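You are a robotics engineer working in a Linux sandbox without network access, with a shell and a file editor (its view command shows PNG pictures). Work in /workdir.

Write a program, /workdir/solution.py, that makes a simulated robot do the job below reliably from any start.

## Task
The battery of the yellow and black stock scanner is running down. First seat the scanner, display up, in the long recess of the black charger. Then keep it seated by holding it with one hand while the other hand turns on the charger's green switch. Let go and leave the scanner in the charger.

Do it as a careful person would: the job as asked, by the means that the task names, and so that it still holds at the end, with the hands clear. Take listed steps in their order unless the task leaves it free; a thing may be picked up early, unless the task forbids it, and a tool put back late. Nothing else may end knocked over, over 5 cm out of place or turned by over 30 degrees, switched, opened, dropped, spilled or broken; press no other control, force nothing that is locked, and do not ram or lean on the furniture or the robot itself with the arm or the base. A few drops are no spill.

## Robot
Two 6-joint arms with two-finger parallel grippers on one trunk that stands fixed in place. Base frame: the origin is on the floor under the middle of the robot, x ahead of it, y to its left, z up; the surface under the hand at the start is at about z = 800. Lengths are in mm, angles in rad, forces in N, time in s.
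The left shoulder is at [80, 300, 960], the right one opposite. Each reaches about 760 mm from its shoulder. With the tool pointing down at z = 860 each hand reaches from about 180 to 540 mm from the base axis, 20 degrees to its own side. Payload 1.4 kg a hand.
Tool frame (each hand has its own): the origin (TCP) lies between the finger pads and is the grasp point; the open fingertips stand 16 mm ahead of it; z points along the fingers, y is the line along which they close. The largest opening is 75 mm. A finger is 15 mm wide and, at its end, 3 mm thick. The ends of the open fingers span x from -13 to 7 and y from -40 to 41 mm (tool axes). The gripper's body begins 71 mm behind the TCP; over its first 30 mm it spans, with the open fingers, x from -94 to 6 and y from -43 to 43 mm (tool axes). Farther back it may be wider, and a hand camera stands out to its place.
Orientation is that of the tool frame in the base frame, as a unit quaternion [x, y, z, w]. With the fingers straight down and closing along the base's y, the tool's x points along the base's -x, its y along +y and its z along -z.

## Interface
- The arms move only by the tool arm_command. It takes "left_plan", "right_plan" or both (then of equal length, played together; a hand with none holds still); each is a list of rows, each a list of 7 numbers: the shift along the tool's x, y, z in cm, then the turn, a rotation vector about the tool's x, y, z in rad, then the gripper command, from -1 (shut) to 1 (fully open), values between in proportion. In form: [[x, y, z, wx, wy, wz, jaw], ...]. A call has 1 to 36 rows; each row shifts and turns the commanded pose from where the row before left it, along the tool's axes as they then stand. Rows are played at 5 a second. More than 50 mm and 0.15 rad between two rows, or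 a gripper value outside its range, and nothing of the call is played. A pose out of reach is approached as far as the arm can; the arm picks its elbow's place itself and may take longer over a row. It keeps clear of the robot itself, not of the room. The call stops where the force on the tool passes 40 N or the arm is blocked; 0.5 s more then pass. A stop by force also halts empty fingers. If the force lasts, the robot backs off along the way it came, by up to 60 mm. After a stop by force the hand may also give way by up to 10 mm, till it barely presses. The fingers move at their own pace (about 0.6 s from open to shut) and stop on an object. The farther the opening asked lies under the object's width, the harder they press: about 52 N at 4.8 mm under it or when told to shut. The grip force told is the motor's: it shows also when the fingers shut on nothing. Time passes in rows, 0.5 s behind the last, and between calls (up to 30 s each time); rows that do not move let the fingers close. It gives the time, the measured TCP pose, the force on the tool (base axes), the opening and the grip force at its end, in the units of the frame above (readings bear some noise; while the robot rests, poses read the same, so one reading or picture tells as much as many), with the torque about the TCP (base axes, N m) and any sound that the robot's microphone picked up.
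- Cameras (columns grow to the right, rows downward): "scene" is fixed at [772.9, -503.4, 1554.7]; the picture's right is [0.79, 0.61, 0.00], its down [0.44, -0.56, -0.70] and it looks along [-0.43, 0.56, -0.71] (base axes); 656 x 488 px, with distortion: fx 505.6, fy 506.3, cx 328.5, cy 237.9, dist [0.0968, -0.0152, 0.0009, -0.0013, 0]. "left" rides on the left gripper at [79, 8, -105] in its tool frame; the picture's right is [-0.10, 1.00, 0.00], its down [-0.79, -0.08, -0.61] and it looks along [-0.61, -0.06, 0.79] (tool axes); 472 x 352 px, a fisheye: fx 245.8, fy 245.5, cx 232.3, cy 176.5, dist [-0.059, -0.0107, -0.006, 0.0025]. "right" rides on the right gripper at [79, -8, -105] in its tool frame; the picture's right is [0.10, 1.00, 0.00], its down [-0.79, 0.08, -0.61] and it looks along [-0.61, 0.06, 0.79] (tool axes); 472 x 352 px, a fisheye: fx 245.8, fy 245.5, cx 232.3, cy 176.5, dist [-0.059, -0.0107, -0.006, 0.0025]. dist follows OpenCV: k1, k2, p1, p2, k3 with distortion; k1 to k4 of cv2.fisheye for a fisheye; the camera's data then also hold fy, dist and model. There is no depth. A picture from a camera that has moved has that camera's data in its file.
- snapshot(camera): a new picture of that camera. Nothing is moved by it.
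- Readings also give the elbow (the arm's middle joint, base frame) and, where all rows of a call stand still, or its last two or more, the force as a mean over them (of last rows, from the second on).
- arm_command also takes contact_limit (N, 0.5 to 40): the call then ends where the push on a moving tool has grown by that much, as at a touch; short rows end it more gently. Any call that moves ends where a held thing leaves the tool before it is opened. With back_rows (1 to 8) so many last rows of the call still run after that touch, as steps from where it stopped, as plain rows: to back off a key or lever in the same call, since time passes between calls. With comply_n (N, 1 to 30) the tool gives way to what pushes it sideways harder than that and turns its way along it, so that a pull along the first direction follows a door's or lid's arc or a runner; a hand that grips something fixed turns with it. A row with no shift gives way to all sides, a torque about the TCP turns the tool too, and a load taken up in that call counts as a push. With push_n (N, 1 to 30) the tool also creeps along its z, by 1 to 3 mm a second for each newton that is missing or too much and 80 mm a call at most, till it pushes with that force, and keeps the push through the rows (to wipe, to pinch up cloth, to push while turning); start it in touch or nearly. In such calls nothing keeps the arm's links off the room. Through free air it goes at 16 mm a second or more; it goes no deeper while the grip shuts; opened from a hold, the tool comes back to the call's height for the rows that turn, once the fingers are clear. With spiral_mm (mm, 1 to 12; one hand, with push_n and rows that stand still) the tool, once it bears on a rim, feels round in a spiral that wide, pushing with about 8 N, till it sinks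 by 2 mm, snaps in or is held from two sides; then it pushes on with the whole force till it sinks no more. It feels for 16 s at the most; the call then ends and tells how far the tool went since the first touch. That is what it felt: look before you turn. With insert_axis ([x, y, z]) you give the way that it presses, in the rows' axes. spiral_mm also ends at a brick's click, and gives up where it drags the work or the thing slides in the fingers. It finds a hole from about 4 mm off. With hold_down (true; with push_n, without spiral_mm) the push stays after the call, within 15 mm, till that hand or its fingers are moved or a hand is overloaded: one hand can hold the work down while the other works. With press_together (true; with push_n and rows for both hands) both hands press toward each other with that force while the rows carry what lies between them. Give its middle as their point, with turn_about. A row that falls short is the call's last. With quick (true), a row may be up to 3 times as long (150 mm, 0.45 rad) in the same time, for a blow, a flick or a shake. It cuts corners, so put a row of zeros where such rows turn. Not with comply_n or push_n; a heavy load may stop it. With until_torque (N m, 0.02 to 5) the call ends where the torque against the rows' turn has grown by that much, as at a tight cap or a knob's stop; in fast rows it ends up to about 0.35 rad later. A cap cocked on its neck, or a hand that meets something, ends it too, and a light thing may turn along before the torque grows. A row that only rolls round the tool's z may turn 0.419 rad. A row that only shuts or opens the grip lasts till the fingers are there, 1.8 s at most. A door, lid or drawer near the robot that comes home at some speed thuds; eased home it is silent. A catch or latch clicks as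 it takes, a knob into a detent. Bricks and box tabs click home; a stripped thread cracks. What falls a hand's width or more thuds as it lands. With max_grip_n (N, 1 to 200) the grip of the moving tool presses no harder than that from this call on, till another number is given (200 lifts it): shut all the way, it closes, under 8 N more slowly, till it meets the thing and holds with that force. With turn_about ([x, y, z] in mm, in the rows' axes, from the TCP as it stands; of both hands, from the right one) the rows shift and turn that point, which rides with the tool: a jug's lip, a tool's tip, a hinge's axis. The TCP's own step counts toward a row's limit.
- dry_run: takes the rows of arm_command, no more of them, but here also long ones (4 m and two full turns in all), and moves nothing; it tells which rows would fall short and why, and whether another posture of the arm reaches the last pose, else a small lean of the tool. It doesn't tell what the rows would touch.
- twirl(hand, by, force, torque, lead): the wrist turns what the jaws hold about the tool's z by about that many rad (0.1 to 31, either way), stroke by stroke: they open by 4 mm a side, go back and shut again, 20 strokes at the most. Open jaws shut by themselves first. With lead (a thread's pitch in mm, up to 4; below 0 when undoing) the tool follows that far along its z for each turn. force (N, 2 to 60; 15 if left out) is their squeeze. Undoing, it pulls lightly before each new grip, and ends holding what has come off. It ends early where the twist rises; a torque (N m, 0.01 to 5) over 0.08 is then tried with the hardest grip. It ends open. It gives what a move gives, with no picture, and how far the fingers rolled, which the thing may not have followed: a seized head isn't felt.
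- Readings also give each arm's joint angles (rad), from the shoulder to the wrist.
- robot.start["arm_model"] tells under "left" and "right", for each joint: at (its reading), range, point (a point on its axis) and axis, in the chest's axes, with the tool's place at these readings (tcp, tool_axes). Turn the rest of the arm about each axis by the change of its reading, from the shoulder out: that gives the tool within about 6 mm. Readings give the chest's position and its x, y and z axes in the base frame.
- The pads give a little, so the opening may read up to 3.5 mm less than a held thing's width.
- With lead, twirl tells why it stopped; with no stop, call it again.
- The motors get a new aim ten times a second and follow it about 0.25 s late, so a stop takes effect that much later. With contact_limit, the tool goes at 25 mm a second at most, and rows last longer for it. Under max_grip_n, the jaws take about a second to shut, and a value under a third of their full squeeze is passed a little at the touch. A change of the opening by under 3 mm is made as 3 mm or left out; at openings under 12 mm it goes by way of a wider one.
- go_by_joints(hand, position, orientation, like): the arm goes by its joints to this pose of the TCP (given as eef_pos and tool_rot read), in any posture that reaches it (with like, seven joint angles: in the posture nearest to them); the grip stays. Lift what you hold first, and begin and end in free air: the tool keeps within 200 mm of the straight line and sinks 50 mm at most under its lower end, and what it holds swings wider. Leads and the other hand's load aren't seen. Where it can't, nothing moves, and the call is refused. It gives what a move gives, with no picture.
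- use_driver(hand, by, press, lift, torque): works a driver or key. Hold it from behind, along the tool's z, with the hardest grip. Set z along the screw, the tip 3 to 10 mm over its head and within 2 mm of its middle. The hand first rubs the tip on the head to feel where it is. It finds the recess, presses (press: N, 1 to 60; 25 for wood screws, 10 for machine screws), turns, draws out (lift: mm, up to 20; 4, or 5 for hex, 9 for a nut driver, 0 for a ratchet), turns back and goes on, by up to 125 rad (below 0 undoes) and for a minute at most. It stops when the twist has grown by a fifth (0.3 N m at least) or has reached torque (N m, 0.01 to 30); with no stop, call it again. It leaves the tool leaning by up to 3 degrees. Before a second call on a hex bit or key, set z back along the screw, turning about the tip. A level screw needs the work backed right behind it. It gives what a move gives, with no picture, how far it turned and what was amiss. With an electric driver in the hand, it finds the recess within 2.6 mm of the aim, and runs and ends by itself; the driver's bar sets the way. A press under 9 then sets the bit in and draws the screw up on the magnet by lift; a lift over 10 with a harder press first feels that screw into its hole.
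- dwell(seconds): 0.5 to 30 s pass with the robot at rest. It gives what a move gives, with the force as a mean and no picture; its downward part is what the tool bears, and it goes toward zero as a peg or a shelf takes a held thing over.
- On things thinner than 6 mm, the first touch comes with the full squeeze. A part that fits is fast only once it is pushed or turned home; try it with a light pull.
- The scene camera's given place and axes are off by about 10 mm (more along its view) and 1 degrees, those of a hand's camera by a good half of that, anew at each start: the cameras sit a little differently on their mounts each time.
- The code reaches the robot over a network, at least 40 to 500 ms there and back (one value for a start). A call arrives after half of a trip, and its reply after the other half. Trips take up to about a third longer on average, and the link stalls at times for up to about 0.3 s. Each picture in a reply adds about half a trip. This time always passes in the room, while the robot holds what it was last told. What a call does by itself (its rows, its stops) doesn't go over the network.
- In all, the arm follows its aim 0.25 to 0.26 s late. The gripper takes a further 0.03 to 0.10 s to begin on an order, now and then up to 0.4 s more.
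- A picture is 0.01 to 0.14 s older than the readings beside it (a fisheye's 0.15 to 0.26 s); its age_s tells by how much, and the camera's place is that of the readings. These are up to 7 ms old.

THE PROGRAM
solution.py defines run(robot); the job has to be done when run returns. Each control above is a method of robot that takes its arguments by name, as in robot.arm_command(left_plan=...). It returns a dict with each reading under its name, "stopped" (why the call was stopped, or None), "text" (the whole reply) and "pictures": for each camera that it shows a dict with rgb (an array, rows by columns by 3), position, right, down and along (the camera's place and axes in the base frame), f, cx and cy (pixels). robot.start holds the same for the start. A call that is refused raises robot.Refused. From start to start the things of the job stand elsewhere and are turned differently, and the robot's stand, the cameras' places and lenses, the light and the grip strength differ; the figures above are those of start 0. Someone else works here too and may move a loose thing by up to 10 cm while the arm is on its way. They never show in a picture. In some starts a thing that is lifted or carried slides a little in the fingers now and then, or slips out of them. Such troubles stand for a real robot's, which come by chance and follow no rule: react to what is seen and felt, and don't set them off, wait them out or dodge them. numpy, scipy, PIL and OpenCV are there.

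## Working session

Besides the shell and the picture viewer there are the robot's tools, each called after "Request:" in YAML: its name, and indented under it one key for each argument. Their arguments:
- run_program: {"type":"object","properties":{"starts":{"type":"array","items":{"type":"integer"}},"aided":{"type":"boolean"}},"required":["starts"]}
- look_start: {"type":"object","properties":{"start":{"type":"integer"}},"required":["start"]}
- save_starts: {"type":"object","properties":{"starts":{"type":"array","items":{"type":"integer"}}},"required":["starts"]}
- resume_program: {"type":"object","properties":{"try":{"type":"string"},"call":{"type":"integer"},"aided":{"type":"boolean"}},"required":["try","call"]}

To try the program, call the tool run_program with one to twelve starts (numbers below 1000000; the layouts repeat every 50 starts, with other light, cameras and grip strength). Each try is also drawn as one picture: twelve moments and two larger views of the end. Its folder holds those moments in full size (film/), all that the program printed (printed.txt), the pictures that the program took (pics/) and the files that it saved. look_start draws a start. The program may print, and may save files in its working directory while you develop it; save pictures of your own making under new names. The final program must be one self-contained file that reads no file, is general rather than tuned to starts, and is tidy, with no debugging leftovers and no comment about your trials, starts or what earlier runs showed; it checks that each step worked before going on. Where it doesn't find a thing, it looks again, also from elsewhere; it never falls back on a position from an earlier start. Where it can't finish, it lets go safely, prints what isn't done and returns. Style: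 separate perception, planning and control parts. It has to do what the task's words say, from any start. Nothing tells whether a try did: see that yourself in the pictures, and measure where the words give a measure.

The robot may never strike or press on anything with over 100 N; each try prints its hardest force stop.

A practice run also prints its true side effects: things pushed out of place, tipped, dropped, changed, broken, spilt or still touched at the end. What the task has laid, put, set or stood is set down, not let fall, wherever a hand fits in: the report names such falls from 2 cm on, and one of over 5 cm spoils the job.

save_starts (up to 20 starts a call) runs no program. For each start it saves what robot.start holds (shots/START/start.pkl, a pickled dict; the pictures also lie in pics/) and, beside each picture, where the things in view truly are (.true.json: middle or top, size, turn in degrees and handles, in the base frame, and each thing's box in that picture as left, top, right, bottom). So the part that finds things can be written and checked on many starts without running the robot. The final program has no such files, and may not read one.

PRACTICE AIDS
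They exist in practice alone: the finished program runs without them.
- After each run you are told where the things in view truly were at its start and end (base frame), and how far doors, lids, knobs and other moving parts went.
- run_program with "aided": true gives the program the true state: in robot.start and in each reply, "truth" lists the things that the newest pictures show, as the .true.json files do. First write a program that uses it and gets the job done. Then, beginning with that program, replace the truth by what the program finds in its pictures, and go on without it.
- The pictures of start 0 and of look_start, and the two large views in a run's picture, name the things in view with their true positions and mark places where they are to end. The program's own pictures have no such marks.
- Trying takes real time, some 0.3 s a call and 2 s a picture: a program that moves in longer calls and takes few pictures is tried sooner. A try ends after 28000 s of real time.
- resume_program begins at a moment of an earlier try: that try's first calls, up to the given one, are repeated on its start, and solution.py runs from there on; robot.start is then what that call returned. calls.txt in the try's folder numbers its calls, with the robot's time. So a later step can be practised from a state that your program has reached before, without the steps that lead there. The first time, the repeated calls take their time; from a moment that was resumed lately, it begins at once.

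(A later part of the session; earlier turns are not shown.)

```bash
cd /workdir/dev; cat lg.sh; ./lg.sh 15 126 | wc -l; ls /workdir/runs* 2>/dev/null | head; ls /workdir
```

```text
#!/bin/bash
# lg.sh run start [from] [to]
f=$(ls -d /workdir/runs/$(printf %03d $1)_start$2)/log.txt
python3 - "$f" "${3:-0}" "${4:-9999}" "${5:-}" <<'P'
import sys,re
L=open(sys.argv[1]).read().split('\n');a,b=int(sys.argv[2]),int(sys.argv[3]);mode=sys.argv[4];n=0;out=[]
for l in L:
    m=re.match(r'\s+#(\d+)',l)
    if m:n=int(m.group(1))
    if not a<=n<=b: continue
    l=l.replace('handerr','he').replace(', ',' ').replace('-0.0','0').replace('.0 ',' ').replace('.0]',']').replace('scanner [','[').strip()
    if ' rel ' in l: l=re.sub(r'\] \[[-\d. ]+\] ypr\[[-\d. ]+\] rel','] rel',l)
    l=re.sub(r' [\d.]+s$','',l)
    if l.startswith('err'):
        if mode!='l' and out: out[-1]+=' '+l
    elif l.startswith('>>'):
        if l[3:] not in('close_on','open_fingers','withdraw','work','attempt','seat_scanner','find_scanner'): out.append(l)
    elif mode=='l' and re.match(r'#\d+ t\d',l) and 'stopped' not in l and 'heard' not in l: pass
    else: out.append(l)
print('\n'.join(out))
P
722
004_start12
005_start9
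006_start34
007_start34
008_start34
009_start10
009_start2
009_start7
010_start0
010_start10
dev
pics
runs
shots
solution.py
start0
view
```

```bash
cd /workdir/dev; ./lg.sh 15 126 0 9999 l | cut -c1-170 | head -150
```

```text
>> survey
#3 look scene charger [207/0.81] [630.8 -107.4 800] ypr[1.5 0 0]
#4 look left charger [133/0.94] [643.2 -92.8 800] ypr[1.3 0 0] he[-0.4 1.6 -1.2 -1 0 1.8]
#6 look left gauge [117/0.94 122/0.88] rel [-191.9 380.3 0] ypr[-0.1 0 0] he[-1.8 -1.4 0.3 -1 -0.4 2.1]
>> watch
#8 look left scanner  NOT FOUND
#9 look right [207/0.79 25/0.89 2/0.03] [207/0.79 25/0.89 2/0.03] NOT FOUND
#10 look scene [210/0.83 100/0.75 63/0.82] rel [-346.5 263.8 0] ypr[63.5 0 0]
PLAN grip [-34 0 22] ypr[0 0 0] open 64 place [382.1 -48.5 800] ypr[1.3 0 0]
>> grasp
#13 look left [0/0.00 16/1.00 187/0.90] rel [-346.2 263.3 0] ypr[63 0 0] he[-1.5 -0.3 0.6 -0.5 -0.7 1.9]
#15 look left [0/0.00 15/1.00 183/0.88] rel [-346.5 263.4 0] ypr[62.8 0 0] he[-1.7 0.4 0.7 -0.4 -0.8 2]
#17 look left [0/0.00 12/1.00 187/0.84] rel [-346.6 262.8 0] ypr[63.3 0 0] he[-1.3 0.8 0.9 -0.4 -1.1 2.6]
>> lift
#23 look left charger [0/0.00 0/0.00] NOT FOUND
#24 look right [200/0.76 26/0.87 26/0.70] NOT FOUND
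#25 look left [0/0.00 8/0.80 65/0.61] rel [-347.3 263.2 25.1] ypr[63.2 1.3 -0.1] he[-1.2 -0.1 1 -0.5 -0.9 2.4]
>> set_down
#32 look left [30/0.97 59/0.92 177/0.92] rel [-250 49.6 0] ypr[0.1 0 0] he[2.3 6 -2.6 0 0.4 2.8]
PLAN grip [-45 0 21] ypr[0 -53 0] open 64 place []
>> grasp
#35 look left [79/0.84 77/0.77 108/0.70] rel [-248.8 47.8 0] ypr[0.6 0 0] he[0.9 4.9 -3.5 -0.7 0.1 2.2]
#37 look left [80/0.84 78/0.78 96/0.64] [80/0.84 78/0.78 96/0.64] [80/0.84 78/0.78 35/0.22] rel [-249 47.9 0] ypr[0.4 0 0] he[0.4 4.7 -3.2 -0.7 0 2.2]
#39 look left [49/0.75 75/0.76 94/0.63] [50/0.78 75/0.76 95/0.63] rel [-251 48.9 0] ypr[0.3 0 0] he[-1.4 4.7 -3.5 -0.7 -0.1 2]
>> lift
#43 look left charger [9/0.64 76/0.78] NOT FOUND
#44 look right [210/0.80 28/0.88 77/0.92] rel [-251.6 50.3 20.8] ypr[-0.4 0.4 -0.4] he[4.3 3.5 -1.6 0.1 4 -1.6]
>> insert
>> hover
#46 look left charger [49/1.00 32/0.86] [643.2 -92.8 800] ypr[1.3 0 0] he[-0.7 4.5 -4.9 -0.6 0.1 1.6]
#47 look right [200/0.76 28/0.88 92/0.97] rel [-209.8 -6.5 54.2] ypr[0.3 -0.1 -0.4] he[4.9 3.1 -0.8 0 4.2 -1.5]
#49 look left charger [46/0.98 37/0.88] [643.2 -92.8 800] ypr[1.3 0 0] he[-0.6 4.4 -5 -0.6 0.3 1.6]
#50 look right [199/0.76 28/0.88 89/0.95] rel [-213.1 0.8 42.9] ypr[0.3 0.5 0.8] he[5.1 2.8 -0.5 -0.1 4.2 -1.5]
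>> hover
#53 look left charger [158/0.74 0/0.00] [643.2 -92.8 800] ypr[1.3 0 0] he[-0.8 7.4 -4.6 -0.4 0.1 1.2]
#54 look right [147/0.77 5/0.83 82/0.84] rel [-48 0.4 53.4] ypr[-0.8 -0.4 -0.1] he[4.2 2.6 0.1 -0.2 4.2 -1.6]
#56 look left charger [150/0.71 0/0.00] [643.2 -92.8 800] ypr[1.3 0 0] he[-1.4 10.7 -4.6 -0.4 0 1.5]
#57 look right [139/0.77 1/0.50 79/0.89] rel [-47.7 2.5 45.6] ypr[-0.1 -0.2 0.2] he[4.3 3 -0.2 -0.2 4.1 -1.6]
#59 look left charger [149/0.71 0/0.00] [643.2 -92.8 800] ypr[1.3 0 0] he[-1.2 10.7 -4.7 -0.4 -0.1 1.4]
#60 look right [137/0.76 1/0.50 79/0.89] rel [-48.5 0.6 46.1] ypr[0.4 0.1 -0.2] he[4.3 2.7 -0.2 -0.2 4.1 -1.5]
>> set_down
#65 look right [134/0.76 0/0.00 65/0.87] rel [-48.7 2.9 30.7] ypr[-2.2 4.7 -0.4] he[3.6 5 -1.7 -0.2 3.8 -2]
#67 look left [106/0.73 0/0.00 61/0.68] rel [-48.8 -1.1 32.9] ypr[-0.7 5.2 -0.2] he[-1 8.8 -5.2 -0.5 -0.2 1.7]
PLAN grip [-62 0 21] ypr[0 -62 0] open 64 place []
>> grasp
#70 look left [120/0.81 0/0.00 60/0.65] [120/0.81 0/0.00 60/0.65] rel [-48.1 -1.2 32.9] ypr[-0.2 5.1 0] he[-0.7 8.5 -5.1 -0.5 0 1.6]
#72 look left [127/0.85 0/0.00 57/0.65] [127/0.85 0/0.00 56/0.64] [112/0.72 0/0.00 35/0.39] rel [-47.3 -1.3 32.8] ypr[-0.4 5.1 -0.1] he[-0.7 8.4 -4.8 -0.4 -0.1 1.6]
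#74 look left [142/0.86 0/0.00 69/0.74] rel [-47.1 -1.4 33.2] ypr[-0.1 5.3 0.3] he[-1.1 6.5 -4 -0.3 -0.2 1.3]
>> lift
#79 look left charger [146/0.71 0/0.00] [643.2 -92.8 800] ypr[1.3 0 0] he[-1.2 6.7 -5.8 -0.5 0.2 1.3]
#80 look right [137/0.77 1/1.00 76/0.85] rel [-48.6 -0.9 38.2] ypr[-0.4 6.2 0.2] he[3.6 3.4 -0.4 -0.1 4 -1.7]
>> insert
>> hover
#83 look left charger [196/0.68 0/0.00] [643.2 -92.8 800] ypr[1.3 0 0] he[-0.1 9 -4.7 0 0.6 1.4]
#84 look right [156/0.79 7/0.88 63/0.85] rel [1.4 -0.8 52.9] ypr[0.1 -0.7 0.3] he[4.2 2.8 -0.8 0 4.1 -1.7]
#86 look left charger [209/0.67 0/0.00] [643.2 -92.8 800] ypr[1.3 0 0] he[-0.4 8 -4.7 -0.1 0.6 1.2]
#87 look right [139/0.78 7/0.88 62/0.84] rel [0.5 -0.6 47.3] ypr[-0.1 -0.4 0.1] he[3.9 3 -0.8 0 4.1 -1.8]
>> set_down
>> press_home
#90 look left charger [159/0.70 0/0.00] [643.2 -92.8 800] ypr[1.3 0 0] he[-1.3 9.5 -2.6 -0.2 -1 0.1]
#91 look right [121/0.79 5/0.83 53/0.85] rel [1.2 0.1 25.5] ypr[-0.9 -0.5 -0.7] he[4 3.6 -0.3 -0.2 4.2 -1.8]
#94 look right [121/0.80 6/1.00 50/0.81] rel [2.5 2.5 24.2] ypr[-0.6 -0.5 -0.1] he[4.5 3.5 -0.2 -0.2 4.3 -1.7]
>> switch_on
#97 look left charger [142/0.65 0/0.00] [643.2 -92.8 800] ypr[1.3 0 0] he[-1.2 11.3 -1.9 0.1 -1.5 0.3]
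#98 look right [118/0.77 5/1.00 50/0.82] rel [1.3 -0.1 25.2] ypr[-0.9 -0.5 -0.7] he[4.7 3.5 -0.3 -0.2 4.3 -1.7]
>> push_lever
#101 look right charger [125/0.69 0/0.00] [643.2 -92.8 800] ypr[1.3 0 0] he[8 -0.1 -1.2 2.2 3.6 -1.5]
#103 look right charger [129/0.76 0/0.00] [643.2 -92.8 800] ypr[1.3 0 0] he[7.6 -0.9 -1.1 2.5 3.4 -1.5]
#106 look right charger [102/0.79 0/0.00] [643.2 -92.8 800] ypr[1.3 0 0] he[7.7 0.1 -1.4 2.7 3.2 -1]
#112 t167 right 7r  pos[577.1 -153.6 857.8] F[-9 -4.8 6.9] op0 g41.3 q3 1.646  {'heard': 'click'}
>> watch
>> read_lever
#116 look right charger [60/0.55 3/0.21] NOT FOUND
#117 look scene charger [92/0.61 96/0.73] [643.2 -92.8 800] ypr[1.3 0 0]
#118 look left charger [160/0.74 0/0.00] [643.2 -92.8 800] ypr[1.3 0 0] he[-1.1 10.5 -2.2 -0.1 -1 0.8]
#119 look right [116/0.81 7/0.58 59/0.89] rel [1.5 0.3 25.4] ypr[-0.5 -0.1 -0.3] he[4.1 0.9 -0.6 0 4.1 -1.6]
>> push_lever
#122 look right charger [135/0.75 0/0.00] [643.2 -92.8 800] ypr[1.3 0 0] he[7.5 -0.2 -0.9 2.3 3.6 -1.5]
#124 look right charger [112/0.66 0/0.00] [643.2 -92.8 800] ypr[1.3 0 0] he[7.3 -1 -1.1 2.6 3.3 -1.5]
#128 look right charger [108/0.81 0/0.00] [643.2 -92.8 800] ypr[1.3 0 0] he[7.9 0.3 -1.8 2.6 3.1 -1.1]
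>> watch
>> read_lever
#136 look right charger [52/0.44 2/0.17] NOT FOUND
#137 look scene charger [96/0.64 95/0.72] [643.2 -92.8 800] ypr[1.3 0 0]
#138 look left charger [163/0.74 0/0.00] [643.2 -92.8 800] ypr[1.3 0 0] he[-1.1 10.4 -2.3 -0.1 -0.9 1]
#139 look right [116/0.81 7/0.58 56/0.85] rel [2 0.3 25.1] ypr[-0.3 -0.3 -0.1] he[4.1 2.4 -1.1 0 4.2 -1.5]
>> push_lever
#142 look right charger [132/0.73 0/0.00] [643.2 -92.8 800] ypr[1.3 0 0] he[7.6 -0.4 -1.3 2.4 3.5 -1.5]
#145 look right charger [127/0.73 0/0.00] [643.2 -92.8 800] ypr[1.3 0 0] he[7.6 -0.5 -1.7 2.4 3.4 -1.5]
#150 look right charger [107/0.82 0/0.00] [643.2 -92.8 800] ypr[1.3 0 0] he[8.2 1 -2.8 2.6 3.2 -1.2]
>> watch
>> read_lever
#157 look right charger [52/0.46 2/0.17] NOT FOUND
#158 look scene charger [96/0.63 95/0.72] [643.2 -92.8 800] ypr[1.3 0 0]
TROUBLE ('the switch does not go over',)
>> let_go
>> watch
#162 look left [151/0.83 0/0.00 62/0.74] rel [5.6 0.5 24.5] ypr[0.2 -0.5 0.2] he[-1.3 9.7 -4.3 -0.6 -0.1 1.4]
PLAN grip [-62 0 21] ypr[0 -62 0] open 54 place []
>> grasp
#165 look left [151/0.77 0/0.00 56/0.65] rel [5.9 1 24.8] ypr[-1.1 -0.8 -0.1] he[-1.3 7.6 -3.6 -0.7 -0.3 1.2]
#168 look left [142/0.74 0/0.00 60/0.69] rel [5.5 0.9 24.6] ypr[-0.5 -0.6 0.1] he[-1.2 6.9 -4.2 -0.6 -0.1 1.2]
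#170 look left [144/0.65 0/0.00 55/0.64] [144/0.65 0/0.00 56/0.65] rel [6.3 -0.4 25.9] ypr[-0.2 -0.8 0.1] he[-1 7.3 -3.3 -0.1 -0.4 0.6]
#177 look right [110/0.79 11/0.85 58/0.87] rel [2.7 2.6 24.4] ypr[-1.5 -0.6 0.4] he[4.8 1.7 -0.9 -0.1 4.3 -1.3]
>> switch_on
#180 look left charger [170/0.63 0/0.00] [643.2 -92.8 800] ypr[1.3 0 0] he[-1.2 9.3 -2.6 0.4 -1.2 1.3]
#181 look right [116/0.78 7/0.70 55/0.83] rel [2.8 2.5 24.5] ypr[0.2 0.1 0.2] he[5.3 2.1 0.2 -0.4 4.5 -1.4]
>> push_lever
#184 look right charger [126/0.71 0/0.00] [643.2 -92.8 800] ypr[1.3 0 0] he[7.7 -0.4 -1.6 2.4 3.5 -1.5]
#186 look right charger [126/0.71 0/0.00] [643.2 -92.8 800] ypr[1.3 0 0] he[7.8 -0.9 -1.2 2.5 3.3 -1.4]
#188 look right charger [104/0.79 0/0.00] [643.2 -92.8 800] ypr[1.3 0 0] he[7.4 -0.4 -1.3 2.6 3.3 -1.4]
>> watch
>> read_lever
#195 look right charger [55/0.48 4/0.31] NOT FOUND
#196 look scene charger [98/0.65 95/0.72] [643.2 -92.8 800] ypr[1.3 0 0]
#197 look left charger [163/0.67 0/0.00] [643.2 -92.8 800] ypr[1.3 0 0] he[-1 9.5 -2.8 0 -1 1]
#198 look right [117/0.82 9/0.69 55/0.82] rel [2.3 2.2 24.8] ypr[-0.1 0 0.2] he[4.7 0.6 -0.6 -0.1 4.3 -1.3]
>> push_lever
#201 look right charger [133/0.73 0/0.00] [643.2 -92.8 800] ypr[1.3 0 0] he[7.6 -0.2 -1.2 2.5 3.6 -1.5]
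#204 look right charger [128/0.74 0/0.00] [643.2 -92.8 800] ypr[1.3 0 0] he[6.9 -0.9 -0.5 2.6 3.4 -1.5]
#206 look right charger [108/0.82 0/0.00] [643.2 -92.8 800] ypr[1.3 0 0] he[7.8 -0.2 -1.3 2.6 3.2 -1.4]
>> watch
>> read_lever
#214 look right charger [54/0.46 3/0.27] NOT FOUND
#215 look scene charger [95/0.63 95/0.72] [643.2 -92.8 800] ypr[1.3 0 0]
#216 look left charger [162/0.61 0/0.00] [643.2 -92.8 800] ypr[1.3 0 0] he[-1.6 9.2 -2.2 0.6 -1.5 1.2]
#217 look right [110/0.77 10/0.77 56/0.84] rel [1.7 2.7 24.7] ypr[0.1 0.1 0.3] he[4.5 2.2 -0.7 -0.2 4.2 -1.3]
>> push_lever
#220 look right charger [126/0.70 0/0.00] [643.2 -92.8 800] ypr[1.3 0 0] he[7.6 0 -1.1 2.2 3.6 -1.7]
#223 look right charger [114/0.69 0/0.00] [643.2 -92.8 800] ypr[1.3 0 0] he[7.3 -0.3 -1.5 2.7 3.3 -1.2]
#226 look right charger [103/0.78 0/0.00] [643.2 -92.8 800] ypr[1.3 0 0] he[7.2 -0.6 -1 2.4 3.3 -1.4]
>> watch
>> read_lever
#237 look right charger [53/0.45 9/0.64] NOT FOUND
#238 look scene charger [98/0.65 95/0.72] [643.2 -92.8 800] ypr[1.3 0 0]
TROUBLE ('the switch does not go over',)
>> let_go
>> watch
#242 look left [143/0.75 0/0.00 60/0.71] rel [2.5 2.4 24.9] ypr[0 -0.4 0.1] he[-1.4 10.1 -4.8 -0.6 -0.1 1.4]
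PLAN grip [-62 0 21] ypr[0 -62 0] open 47 place []
>> grasp
#245 look left [145/0.76 0/0.00 57/0.65] [145/0.76 0/0.00 56/0.64] [149/0.65 0/0.00 6/0.10] [98/0.88 0/0.00 38/0.31] rel [2.9 2.1 24.8] ypr[-0.3 -0.4 0.2] he[-1.3 8.8 -4.
#247 look left [152/0.79 0/0.00 58/0.68] rel [4.7 2.5 24.7] ypr[-1.4 -0.6 -0.1] he[-1.6 7.8 -4.5 -0.7 -0.1 1.1]
#249 look left [151/0.67 0/0.00 62/0.67] rel [5 1.3 25.8] ypr[-0.8 -0.5 0.5] he[-1.1 7.5 -3.3 -0.2 -0.4 0.7]
#255 look right [110/0.81 6/0.46 60/0.90] rel [2.8 3.6 24.1] ypr[-1.1 -0.4 0.4] he[4.8 1.3 -1.5 0.1 4.2 -1.5]
>> switch_on
#258 look left charger [165/0.60 0/0.00] [643.2 -92.8 800] ypr[1.3 0 0] he[-1.3 8.6 -1.6 0.6 -1.3 2]
#259 look right [119/0.80 6/0.67 58/0.91] rel [2.3 2 24.8] ypr[0.3 0 0.6] he[4.5 1.7 -1 -0.1 4.2 -1.6]
>> push_lever
#262 look right charger [127/0.71 0/0.00] [643.2 -92.8 800] ypr[1.3 0 0] he[7.9 -0.2 -1.3 2.2 3.6 -1.6]
```

```bash
cd /workdir/dev; cat src/b_perception.py src/c_sight.py
```

```text
# ======================================================================================
# Perception
# ======================================================================================

def doubt(across, up, tilt, yaw):
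    """The square root of the covariance of a pose's step, from deviations in mm and degrees."""
    return np.diag(np.concatenate([(across, across, up), np.radians((tilt, tilt, yaw))]) + 1e-6)


KNOWN, LYING, LOOSE = doubt(0, 0, 0, 0), doubt(6, 0, 0, 4), doubt(6, 6, 4, 4)
WORK_AREA = (180, 800), (-300, 520)
TONES = ('dark', 'light', 'wall', 'yellow', 'red', 'green')
Outline = namedtuple('Outline', 'pixels normals tones owners motion')
Match = namedtuple('Match', 'count share spread')  # outline points that met an edge; the doubt left


class Body:
    """Parts at an estimated pose, with the doubt in that pose."""

    def __init__(self, parts, T, spread=KNOWN):
        self.parts, self.T, self.spread = parts, T, spread

    def copy(self):
        return Body(self.parts, self.T, self.spread)


class View:
    """A picture, and the estimated pose of its camera with the doubt in that pose."""

    def __init__(self, picture, T, spread, blockers=()):
        """`blockers` are the corner points of convex things that hide what is behind them."""
        self.lens, self.T, self.spread = picture, T, spread
        rgb = cv2.GaussianBlur(picture['rgb'].astype(np.float32), (0, 0), 0.7)
        self.free = self._unblocked(rgb.shape[:2], blockers)
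        plain = rgb[self.free & (np.ptp(rgb, axis=2) < 0.3 * rgb.max(2)) & (rgb.mean(2) > 90)]
        self.rgb = rgb * 160 / np.median(plain, axis=0) if len(plain) else rgb
        r, g, b = np.moveaxis(self.rgb, 2, 0)
        grey = (r + g) / 2
        self.tones = np.stack([-grey, grey, -3 * grey, grey - b, r - (g + b) / 2, g - (r + b) / 2])

    def _unblocked(self, size, blockers):
        rows, columns = np.indices(size)
        free = np.zeros(size, np.uint8)
        free[3:-3, 3:-3] = 1
        if self.lens['model'] == 'fisheye':
            free[np.hypot(columns - self.lens['cx'], rows - self.lens['cy']) > 0.92 * self.lens['f']] = 0
        for corners in blockers:
            ahead = unit(apply(inv(self.T), corners))[:, 2] > (0.1 if self.lens['model'] == 'fisheye' else 0.5)
            if ahead.sum() > 2:
                hull = cv2.convexHull(self.project(corners[ahead]).round().astype(np.int32))
                cv2.fillConvexPoly(free, hull, 0)
        return cv2.erode(free, np.ones((5, 5), np.uint8)) > 0

    def project(self, points):
        x, y, z = ((points - self.T[:3, 3]) @ self.T[:3, :3]).T
        lens, k = self.lens, self.lens['dist']
        if lens['model'] == 'fisheye':
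            r = np.maximum(np.hypot(x, y), 1e-9)
            angle = np.minimum(np.arctan2(r, z), 1.4)
            scale = angle * np.polyval([k[3], k[2], k[1], k[0], 1], angle ** 2) / r
            u, v = x * scale, y * scale
        else:
            x, y = x / np.maximum(z, 1), y / np.maximum(z, 1)
            r2 = x * x + y * y
            scale = np.polyval([k[4], k[1], k[0], 1], np.minimum(r2, 1.5))
            u = x * scale + 2 * k[2] * x * y + k[3] * (r2 + 2 * x * x)
            v = y * scale + 2 * k[3] * x * y + k[2] * (r2 + 2 * y * y)
        return np.stack([lens['f'] * u + lens['cx'], lens['fy'] * v + lens['cy']], 1)

    def cells(self, pixels):
        """Row and column indices of pixels; those off the picture fall on its border."""
        columns, rows = np.moveaxis(pixels.round().clip(0, np.array(self.free.shape[::-1]) - 1), -1, 0)
        return rows.astype(int), columns.astype(int)

    @cached_property
    def colours(self):
        """For each colour, how well each pixel has it: from -1 to 1, and 0 where the view is blocked."""
        r, g, b = np.moveaxis(self.rgb, 2, 0)
        grey = (r + g + b) / 3
        maps = {'light': (grey - 110) / 25,
                'dark': (120 - cv2.erode(grey, np.ones((3, 3), np.uint8))) / 25,
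                'yellow': np.minimum(5 * (g - b) / np.maximum(r - b, 1) - 2.7, (np.minimum(r, g) - b - 25) / 12),
                'red': (r - np.maximum(g, b) - 22) / 12,
                'green': (g - np.maximum(r, b) - 22) / 12}
        return {name: (np.clip(m, -1, 1) * self.free).astype(np.float32) for name, m in maps.items()}

    def colour_share(self, colour, points):
        return self.colours[colour][self.cells(self.project(points))].mean()


def candidates(view, shape, height, count=4, cell=5, rim=32):
    """The upright poses over the bench at which the shape's spots best have their colours."""
    xs, ys = (np.arange(low - rim * cell, high + rim * cell, cell) for low, high in WORK_AREA)
    ground = grid(xs, ys, [height])
    maps, spots = {}, []
    for colour, weight, points in shape.spots:
        for x, y, z in points:
            if (colour, z) not in maps:
                flat = view.colours[colour][view.cells(view.project(ground + (0, 0, z)))].reshape(len(xs), -1)
                if colour in ('red', 'green'):
                    flat = cv2.dilate(flat, np.ones((3, 3), np.uint8))
                maps[colour, z] = cv2.blur(flat, (3, 3))
            spots.append((maps[colour, z] * np.float32(weight / len(points)), (x, y)))
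    scores = np.zeros((48, len(xs) - 2 * rim, len(ys) - 2 * rim), np.float32)
    rotations = [turn('z', 7.5 * k) for k in range(48)]
    for score, rotation in zip(scores, rotations):
        for flat, place in spots:
            i, j = (rotation[:2, :2] @ place / cell).round().astype(int) + rim
            score += flat[i:i + score.shape[0], j:j + score.shape[1]]
    for _ in range(count):
        k, i, j = np.unravel_index(scores.argmax(), scores.shape)
        if scores[k, i, j] < 0.25 * sum(weight for _, weight, _ in shape.spots):
            return
        T, (colour, _, points) = shift(xs[i + rim], ys[j + rim], height) @ rotations[k], shape.spots[0]
        if view.colour_share(colour, apply(T, points)) > 0:
            yield T
        scores[np.arange(k - 2, k + 3) % 48, max(i - 8, 0):i + 9, max(j - 8, 0):j + 9] = 0


def silhouette(part, eye, spacing):
    """Points on a part's outline as seen from `eye`, the outline's direction and the way out of it."""
    corners, middle = part.corners, part.corners.mean(0)
    rays = unit(corners - eye)
    along = unit(rays.mean(0))
    if (rays @ along).min() < 0.05 or (part.facing and unit(eye - middle) @ part.facing < 0.15):
        return np.zeros((3, 0, 3))
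    across = np.linalg.svd(along[None])[2][1:]
    flat = (1000 * rays @ across.T / (rays @ along)[:, None]).astype(np.float32)
    first = cv2.convexHull(flat, returnPoints=False)[:, 0]
    second = np.roll(first, -1)
    arcs = np.concatenate([[0], np.cumsum(norm(rays[second] - rays[first], axis=1))])
    at = np.interp(np.arange(spacing / 2, arcs[-1], spacing), arcs, np.arange(len(arcs)))
    edge, share = at.astype(int), at[:, None] % 1
    sides = corners[second[edge]] - corners[first[edge]]
    points = corners[first[edge]] + share * sides
    out = np.cross(sides, points - eye)
    return np.array([points, unit(sides), unit(out * np.sum(out * (points - middle), 1, keepdims=True))])


def hidden(points, eye, part):
    """Which points the part hides from the eye."""
    rays = eye - points
    depth = points @ part.planes[:, :3].T + part.planes[:, 3] + 0.3
    slope = rays @ part.planes[:, :3].T
    cut = -depth / np.where(np.abs(slope) < 1e-9, 1e-9, slope)
    return np.where(slope < 0, 1, cut).min(1).clip(None, 1) > np.where(slope < 0, cut, 0).max(1).clip(0)


def outline(view, bodies):
    """The visible edges of the bodies, and how they move in the picture with each body and the camera."""
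    pieces = []
    for owner, body in enumerate(bodies):
        eye = apply(inv(body.T), view.T[:3, 3])
        for part in body.parts:
            if part.tone:
                points, sides, out = silhouette(part, eye, 4 / view.lens['f']) @ body.T[:3, :3].T
                labels = np.tile((TONES.index(part.tone), owner), (len(points), 1))
                pieces.append(np.hstack([points + body.T[:3, 3], sides, out, labels]))
    table = np.vstack(pieces)
    table = table[view.free[view.cells(view.project(table[:, :3]))]]
    for owner, body in enumerate(bodies):
        eye = apply(inv(body.T), view.T[:3, 3])
        for part in body.parts:
            points = apply(inv(body.T), table[:, :3])
            lost = np.zeros(len(points), bool) if part.facing else hidden(points, eye, part)
            if part.shady:
                dark_other = (table[:, 9] == TONES.index('dark')) & (table[:, 10] != owner)
                lost |= dark_other & hidden(points, 3 * points - 2 * eye, part)
            table = table[~lost]
    points, sides, out, (tones, owners) = table[:, :3], table[:, 3:6], table[:, 6:9], table[:, 9:].T.astype(int)
    pixels = view.project(points)
    slope = np.stack([view.project(points + 0.1 * axis) - pixels for axis in np.eye(3)], 2) / 0.1
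    normals = unit(np.einsum('nij,nj->ni', slope, sides))[:, ::-1] * (1, -1)
    normals *= np.sign(np.einsum('ni,nij,nj->n', normals, slope, out))[:, None]
    shares = [owners == k for k in range(len(bodies))] + [-np.ones(len(points))]
    motion = [share[:, None, None] * np.dstack([slope, np.cross((points - item.T[:3, 3])[:, None], slope)])
              for share, item in zip(shares, [*bodies, view])]
    return Outline(pixels, normals, tones, owners, np.dstack(motion))


def edge_offsets(view, edges, reach):
    """How far each edge lies off its place along its normal, and how clearly it shows, from 0 to 1."""
    steps = np.arange(-reach - 1, reach + 1.01, 0.5)
    places = edges.pixels[:, None] + steps[:, None] * edges.normals[:, None]
    tones = np.broadcast_to(edges.tones[:, None], places.shape[:2])
    sideways = edges.normals[:, None, ::-1] * (1, -1)
    profile = np.mean([map_coordinates(view.tones, [tones, *(places + k * sideways).T[::-1].swapaxes(1, 2)],
                                       order=1, mode='nearest') for k in (-1, 0, 1)], 0)
    fall = profile[:, :-2] - profile[:, 2:]
    before, here, after, steps = fall[:, :-2], fall[:, 1:-1], fall[:, 2:], steps[2:-2]
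    merit = ((here >= before) & (here > after)) * np.sqrt(here.clip(0)) * np.exp(-0.5 * (steps / reach) ** 2)
    best = np.arange(len(merit)), merit.argmax(1)
    fine = (before - after)[best] / np.minimum((before - 2 * here + after)[best], -1e-6)
    return steps[best[1]] + 0.25 * fine.clip(-1, 1), (merit[best] > 0) * ((here[best] - 3) / 10).clip(0, 1)


def rough_step(view, edges, spread, draws=1500):
    """Of random steps drawn within the doubt, the one that best lays the outline on the picture."""
    random = np.random.default_rng(0)
    mean, covariance = np.zeros(len(spread)), np.eye(len(spread))
    thin = 1 + len(edges.pixels) // 400
    pixels, normals, tones, _, motion = (field[::thin] for field in edges)
    for blur in (6, 4, 3, 2, 1.5):
        slopes = np.gradient([cv2.GaussianBlur(tone, (0, 0), blur) * blur for tone in view.tones], axis=(2, 1))
        trials = random.multivariate_normal(mean, covariance, draws)
        rows, columns = view.cells(pixels + np.tensordot(trials @ spread.T, motion, (1, 2)))
        fall = -sum(slope[tones, rows, columns] * normal for slope, normal in zip(slopes, normals.T))
        merit = thin * np.sum(np.tanh(fall / 25) * view.free[rows, columns], 1) - np.sum(trials ** 2, 1)
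        elite = trials[np.argsort(-merit)[:50]]
        mean, covariance = elite.mean(0), 1.5 * np.cov(elite.T)
    return elite[:5].mean(0)


def fit(view, bodies):
    """Move the bodies and the camera, within their doubt, till the outlines lie on the picture's edges.

    Returns a Match for each body.
    """
    items = [*bodies, view]
    priors, spread = [item.T for item in items], block_diag(*(item.spread for item in items))
    edges = outline(view, bodies)
    if len(edges.pixels) < 12:
        return [Match(0, 0.0, body.spread) for body in bodies]

    def place(z):
        for item, prior, step in zip(items, priors, (spread @ z).reshape(-1, 6)):
            item.T = nudge(prior, step)

    def refine(z, reaches):
        for reach in reaches:
            place(z)
            edges = outline(view, bodies)
            offsets, clarity = edge_offsets(view, edges, reach)
            weights = 2 * clarity / (1 + (4 * offsets / reach) ** 2) ** 2
            J = np.einsum('ni,nij->nj', edges.normals, edges.motion) @ spread
            information = J.T * weights @ J + np.eye(len(z))
            z = z + np.linalg.solve(information, J.T * weights @ offsets - z)
        met = (clarity > 0.3) & (np.abs(offsets) < 1)
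        return met.sum() - z @ z, z, met, edges.owners, spread @ inv(information) @ spread.T

    results = [refine(np.zeros(len(spread)), (14, 10, 7, 5, 4, 3, 2, 2)),
               refine(rough_step(view, edges, spread), (7, 5, 4, 3, 2, 2))]
    _, z, met, owners, covariance = max(results, key=lambda result: result[0])
    place(z)
    return [Match(met[owners == k].sum(), met[owners == k].sum() / max(np.sum(owners == k), 1),
                  np.linalg.cholesky(covariance[6 * k:6 * k + 6, 6 * k:6 * k + 6] + 1e-12 * np.eye(6)))
            for k in range(len(bodies))]


def camera_pose(picture):
    axes = np.array([picture['right'], picture['down'], picture['along']]).T
    return pose(Rotation.from_matrix(axes).as_matrix(), picture['position'])


def true_mount(picture, tool, side, opening):
    """A hand camera's pose in the tool frame, found from how it sees its own fingers."""
    given = inv(tool) @ camera_pose(picture)
    view = View(picture, given, doubt(5, 5, 0.5, 0.5))
    match, = fit(view, [Body(hand_parts(side, opening)[:-2], np.eye(4))])
    return view.T if match.count > 80 else given


def lever_angle(view, charger):
    """The lean of the green lever in degrees, from -LEVER_THROW (off) to LEVER_THROW (on); or None."""
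    angles = np.arange(-32, 33, 4)
    core = grid((-2, 2), (-4, 0, 4), (12, 17, 22, 27))
    shares = np.array([view.colour_share('green', apply(charger @ shift(*LEVER_PIVOT) @ turn('y', a), core))
                       for a in angles])
    return angles[shares > shares.max() - 0.1].mean() if shares.max() > max(0.3, shares.min() + 0.5) else None


def resting(name, T, things):
    """A guess at a thing let down at this pose: flat on the bench or, for the scanner, on the charger."""
    flat = shift(*T[:2, 3], BENCH) @ turn('z', bearing(T[:3, 0]))
    if name == 'scanner':
        charger = things['charger']
        under = apply(inv(charger.T) @ flat, SOLE)[:, :2]
        ground = np.max([np.all((under > part.corners.min(0)[:2]) & (under < part.corners.max(0)[:2]), 1)
                         * part.corners[:, 2].max() for part in charger.parts], 0)
        if ground.any():
            rise, roll, height = linprog((15, 0, 1), -SOLE - (0, 0, 1), -ground, bounds=(None, None)).x
            lean = pose(spin(np.arctan((roll, -rise, 0))), (0, 0, height))
            return Body(SCANNER.parts, flat @ lean, LOOSE)
    return Body(SHAPES[name].parts, flat, LYING)


def between_pads(tool, held):
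    """A guess at the gripped scanner: in the middle between the pads, but free to slide and pivot along them."""
    side = held[:3, 1] * np.sign(held[1, 1])
    centred = shift(y=-held[1, 3]) @ held
    T = tool @ nudge(centred, np.concatenate([np.zeros(3), np.cross(side, (0, 1, 0))]))
    spread = np.kron(np.eye(2), tool[:3, :3]) @ np.diag([6, 0.8, 6, *np.radians((0.8, 4, 0.8))])
    return Body(SCANNER.parts, T, spread)


class Sight:
    """Takes the pictures and keeps what they have shown."""

    def __init__(self, robot, hands):
        self.robot, self.hands = robot, hands
        self.things = {}

    def view(self, camera, masked):
        picture = self.robot.snapshot(camera=camera)['pictures'][camera]
        blockers = [apply(body.T, part.corners) for name, hand in self.hands.items() if name != camera
                    for body in hand.bodies() for part in body.parts]
        blockers += [apply(body.T, part.skin) for body in masked for part in body.parts]
        if camera not in self.hands:
            return View(picture, camera_pose(picture), doubt(15, 15, 0.8, 0.8), blockers)
        hand = self.hands[camera]
        blockers += [apply(hand.pose, part.corners) for part in hand.parts[:-2]]
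        return View(picture, hand.pose @ hand.mount, hand.spread, blockers)

    def locate(self, camera, name, guesses=(), search=True):
        """Look for a thing: near the guesses (bodies) first, then all over the bench.

        When it is found, all that the picture tells is kept: its pose and that of the hand that
        bears the camera. Returns the view, or None.
        """
        view = self.view(camera, [self.things['scanner']] if name != 'scanner' and 'scanner' in self.things else [])
        expected, found = view.T, []
        for body in itertools.chain(guesses, self._search(view, name) if search else ()):
            things = {other: thing.copy() for other, thing in self.things.items() if other != 'scanner'}
            things[name], view.T = body.copy(), expected
            matches = dict(zip(things, fit(view, list(things.values()))))
            count, share, things[name].spread = matches[name]
            anchor = matches.get('charger', matches[name])
            anchored = anchor.share > 0.55 or anchor.count < 20
            if anchored and ((count >= 35 and share >= 0.6) or (body in guesses and count >= 28 and share >= 0.48)):
                found.append((share, things, view.T))
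                if share >= 0.65:
                    break
        if not found:
            return None
        _, things, view.T = max(found, key=lambda finding: finding[0])
        self.things.update(things)
        if camera in self.hands:
            self.hands[camera].seen_at(view.T @ inv(self.hands[camera].mount))
        return view

    def _search(self, view, name):
        for height in (0, RECESS_FLOOR + 3, 14) if name == 'scanner' else (0,):
            for T in candidates(view, SHAPES[name], BENCH + height):
                body = resting(name, T, self.things)
                if abs(body.T[2, 3] - T[2, 3]) < 12:
                    yield body
```

```bash
cd /workdir/dev; python3 show.py 15 126 116 117 118 119; cat show.py | head -30; ls /workdir/runs/015_start126 | head -20
```

```text
import sys,glob,cv2
from common import *
d=glob.glob(f"/workdir/runs/{int(sys.argv[1]):03d}_start{sys.argv[2]}")[0];sys.argv.pop(2)
fs=sorted(glob.glob(d+'/**/fit_*.jpg',recursive=True))
if sys.argv[2:]: fs=[f for f in fs if str(int(f.split('fit_')[1][:3])) in sys.argv[2:]]
ims=[label(cv2.imread(f)[:,:,::-1],f.split('fit_')[1][:-4]) for f in fs]
ims=[cv2.resize(i,(708,528),interpolation=cv2.INTER_AREA) for i in ims]
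n=3 if len(ims)!=4 else 2
montage(ims,min(n,len(ims)),'/workdir/view/a.png',0.9 if len(ims)<10 else 0.75)
calls.txt
film
film.png
fit_003_scene.jpg
fit_004_left.jpg
fit_006_left.jpg
fit_009_right.jpg
fit_010_scene.jpg
fit_013_left.jpg
fit_015_left.jpg
fit_017_left.jpg
fit_023_left.jpg
fit_024_right.jpg
fit_025_left.jpg
fit_032_left.jpg
fit_035_left.jpg
fit_037_left.jpg
fit_039_left.jpg
fit_043_left.jpg
fit_044_right.jpg
```

View /workdir/view/a.png

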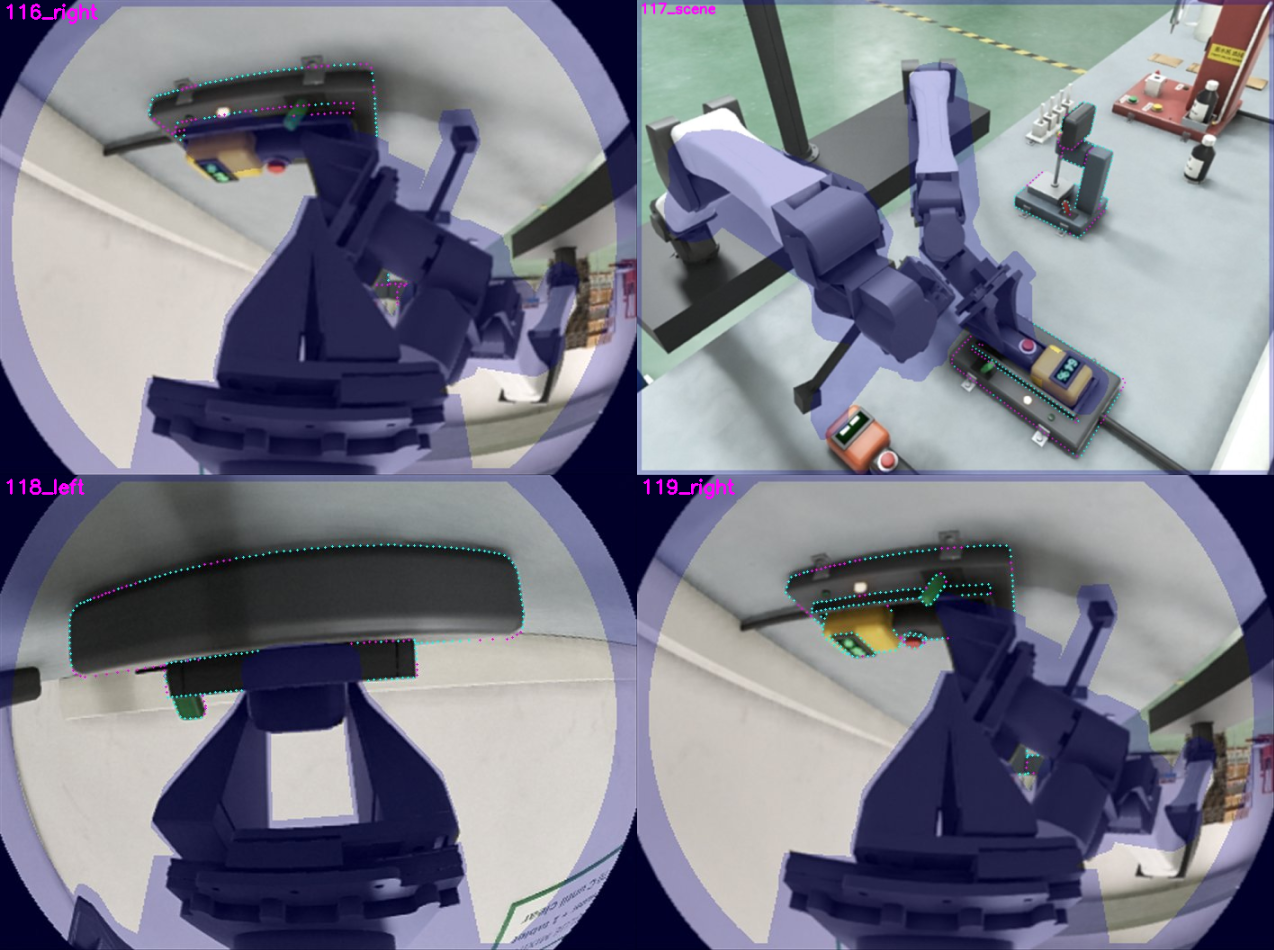

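```bash
cd /workdir/dev; ls /workdir/runs/015_start126/pics | head -80 | tr '\n' ' '; cat common.py; sed -n 1,200p build.py
```

```text
000_left.json 000_left.png 000_right.json 000_right.png 000_scene.json 000_scene.png 004_scene.json 004_scene.png 005_left.json 005_left.png 007_left.json 007_left.png 010_left.json 010_left.png 011_right.json 011_right.png 012_scene.json 012_scene.png 016_left.json 016_left.png 018_left.json 018_left.png 020_left.json 020_left.png 028_left.json 028_left.png 029_right.json 029_right.png 030_left.json 030_left.png 040_left.json 040_left.png 044_left.json 044_left.png 046_left.json 046_left.png 049_left.json 049_left.png 054_left.json 054_left.png 055_right.json 055_right.png 057_left.json 057_left.png 058_right.json 058_right.png 061_left.json 061_left.png 062_right.json 062_right.png 066_left.json 066_left.png 067_right.json 067_right.png 069_left.json 069_left.png 070_right.json 070_right.png 073_left.json 073_left.png 074_right.json 074_right.png 080_right.json 080_right.png 083_left.json 083_left.png 086_left.json 086_left.png 089_left.json 089_left.png 091_left.json 091_left.png 097_left.json 097_left.png 098_right.json 098_right.png 102_left.json 102_left.png 103_right.json 103_right.png import json,pickle,glob,numpy as np,cv2
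def truth(s):
    out={}
    for c in ('scene','left','right'):
        for t in json.load(open(f'/workdir/shots/{s}/pics/000_{c}.true.json'))['things']:
            out.setdefault(t['name'],t)
    return out
def start(s): return pickle.load(open(f'/workdir/shots/{s}/start.pkl','rb'))
def montage(ims,n,path,scale=1):
    ims=[cv2.resize(i,None,fx=scale,fy=scale,interpolation=cv2.INTER_AREA if scale<1 else cv2.INTER_CUBIC) if scale!=1 else i for i in ims]
    h=max(i.shape[0] for i in ims); w=max(i.shape[1] for i in ims)
    r=(len(ims)+n-1)//n
    M=np.zeros((h*r,w*n,3),np.uint8)
    for k,i in enumerate(ims):
        M[k//n*h:k//n*h+i.shape[0],k%n*w:k%n*w+i.shape[1]]=i
    cv2.imwrite(path,M[:,:,::-1])
def label(im,t):
    im=np.ascontiguousarray(im).copy(); cv2.putText(im,str(t),(4,20),0,0.7,(255,0,255),2); return im
def project(cam,P):
    P=np.atleast_2d(np.asarray(P,float))-np.asarray(cam['position'])
    R=np.array([cam['right'],cam['down'],cam['along']])
    q=P@R.T
    d=np.asarray(cam['dist'])
    if cam['model']=='fisheye':
        r=np.hypot(q[:,0],q[:,1]); th=np.arctan2(r,q[:,2])
        td=th*(1+d[0]*th**2+d[1]*th**4+d[2]*th**6+d[3]*th**8)
        x=q[:,0]/np.maximum(r,1e-9)*td;y=q[:,1]/np.maximum(r,1e-9)*td
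    else:
        a=q[:,0]/q[:,2];b=q[:,1]/q[:,2];r2=a*a+b*b
        k=1+d[0]*r2+d[1]*r2**2+d[4]*r2**3
        x=a*k+2*d[2]*a*b+d[3]*(r2+2*a*a);y=b*k+d[2]*(r2+2*b*b)+2*d[3]*a*b
    return np.stack([cam['f']*x+cam['cx'],cam['fy']*y+cam['cy']],1)
def crop(cam,P,r,z):
    u=project(cam,P)[0]
    M=np.array([[z,0,-z*(u[0]-r)],[0,z,-z*(u[1]-r)]])
    return cv2.warpAffine(cam['rgb'],M,(int(2*r*z),int(2*r*z)),flags=cv2.INTER_CUBIC)
import glob,sys
src=''.join(open(f).read() for f in sorted(glob.glob('/workdir/dev/src/*.py')))
open('/workdir/dev/main.py','w').write(src)
if len(sys.argv)>1:
    extra=open('/workdir/dev/harness.py').read() if sys.argv[1]=='debug' else ''
    open('/workdir/solution.py','w').write(src+extra)
```

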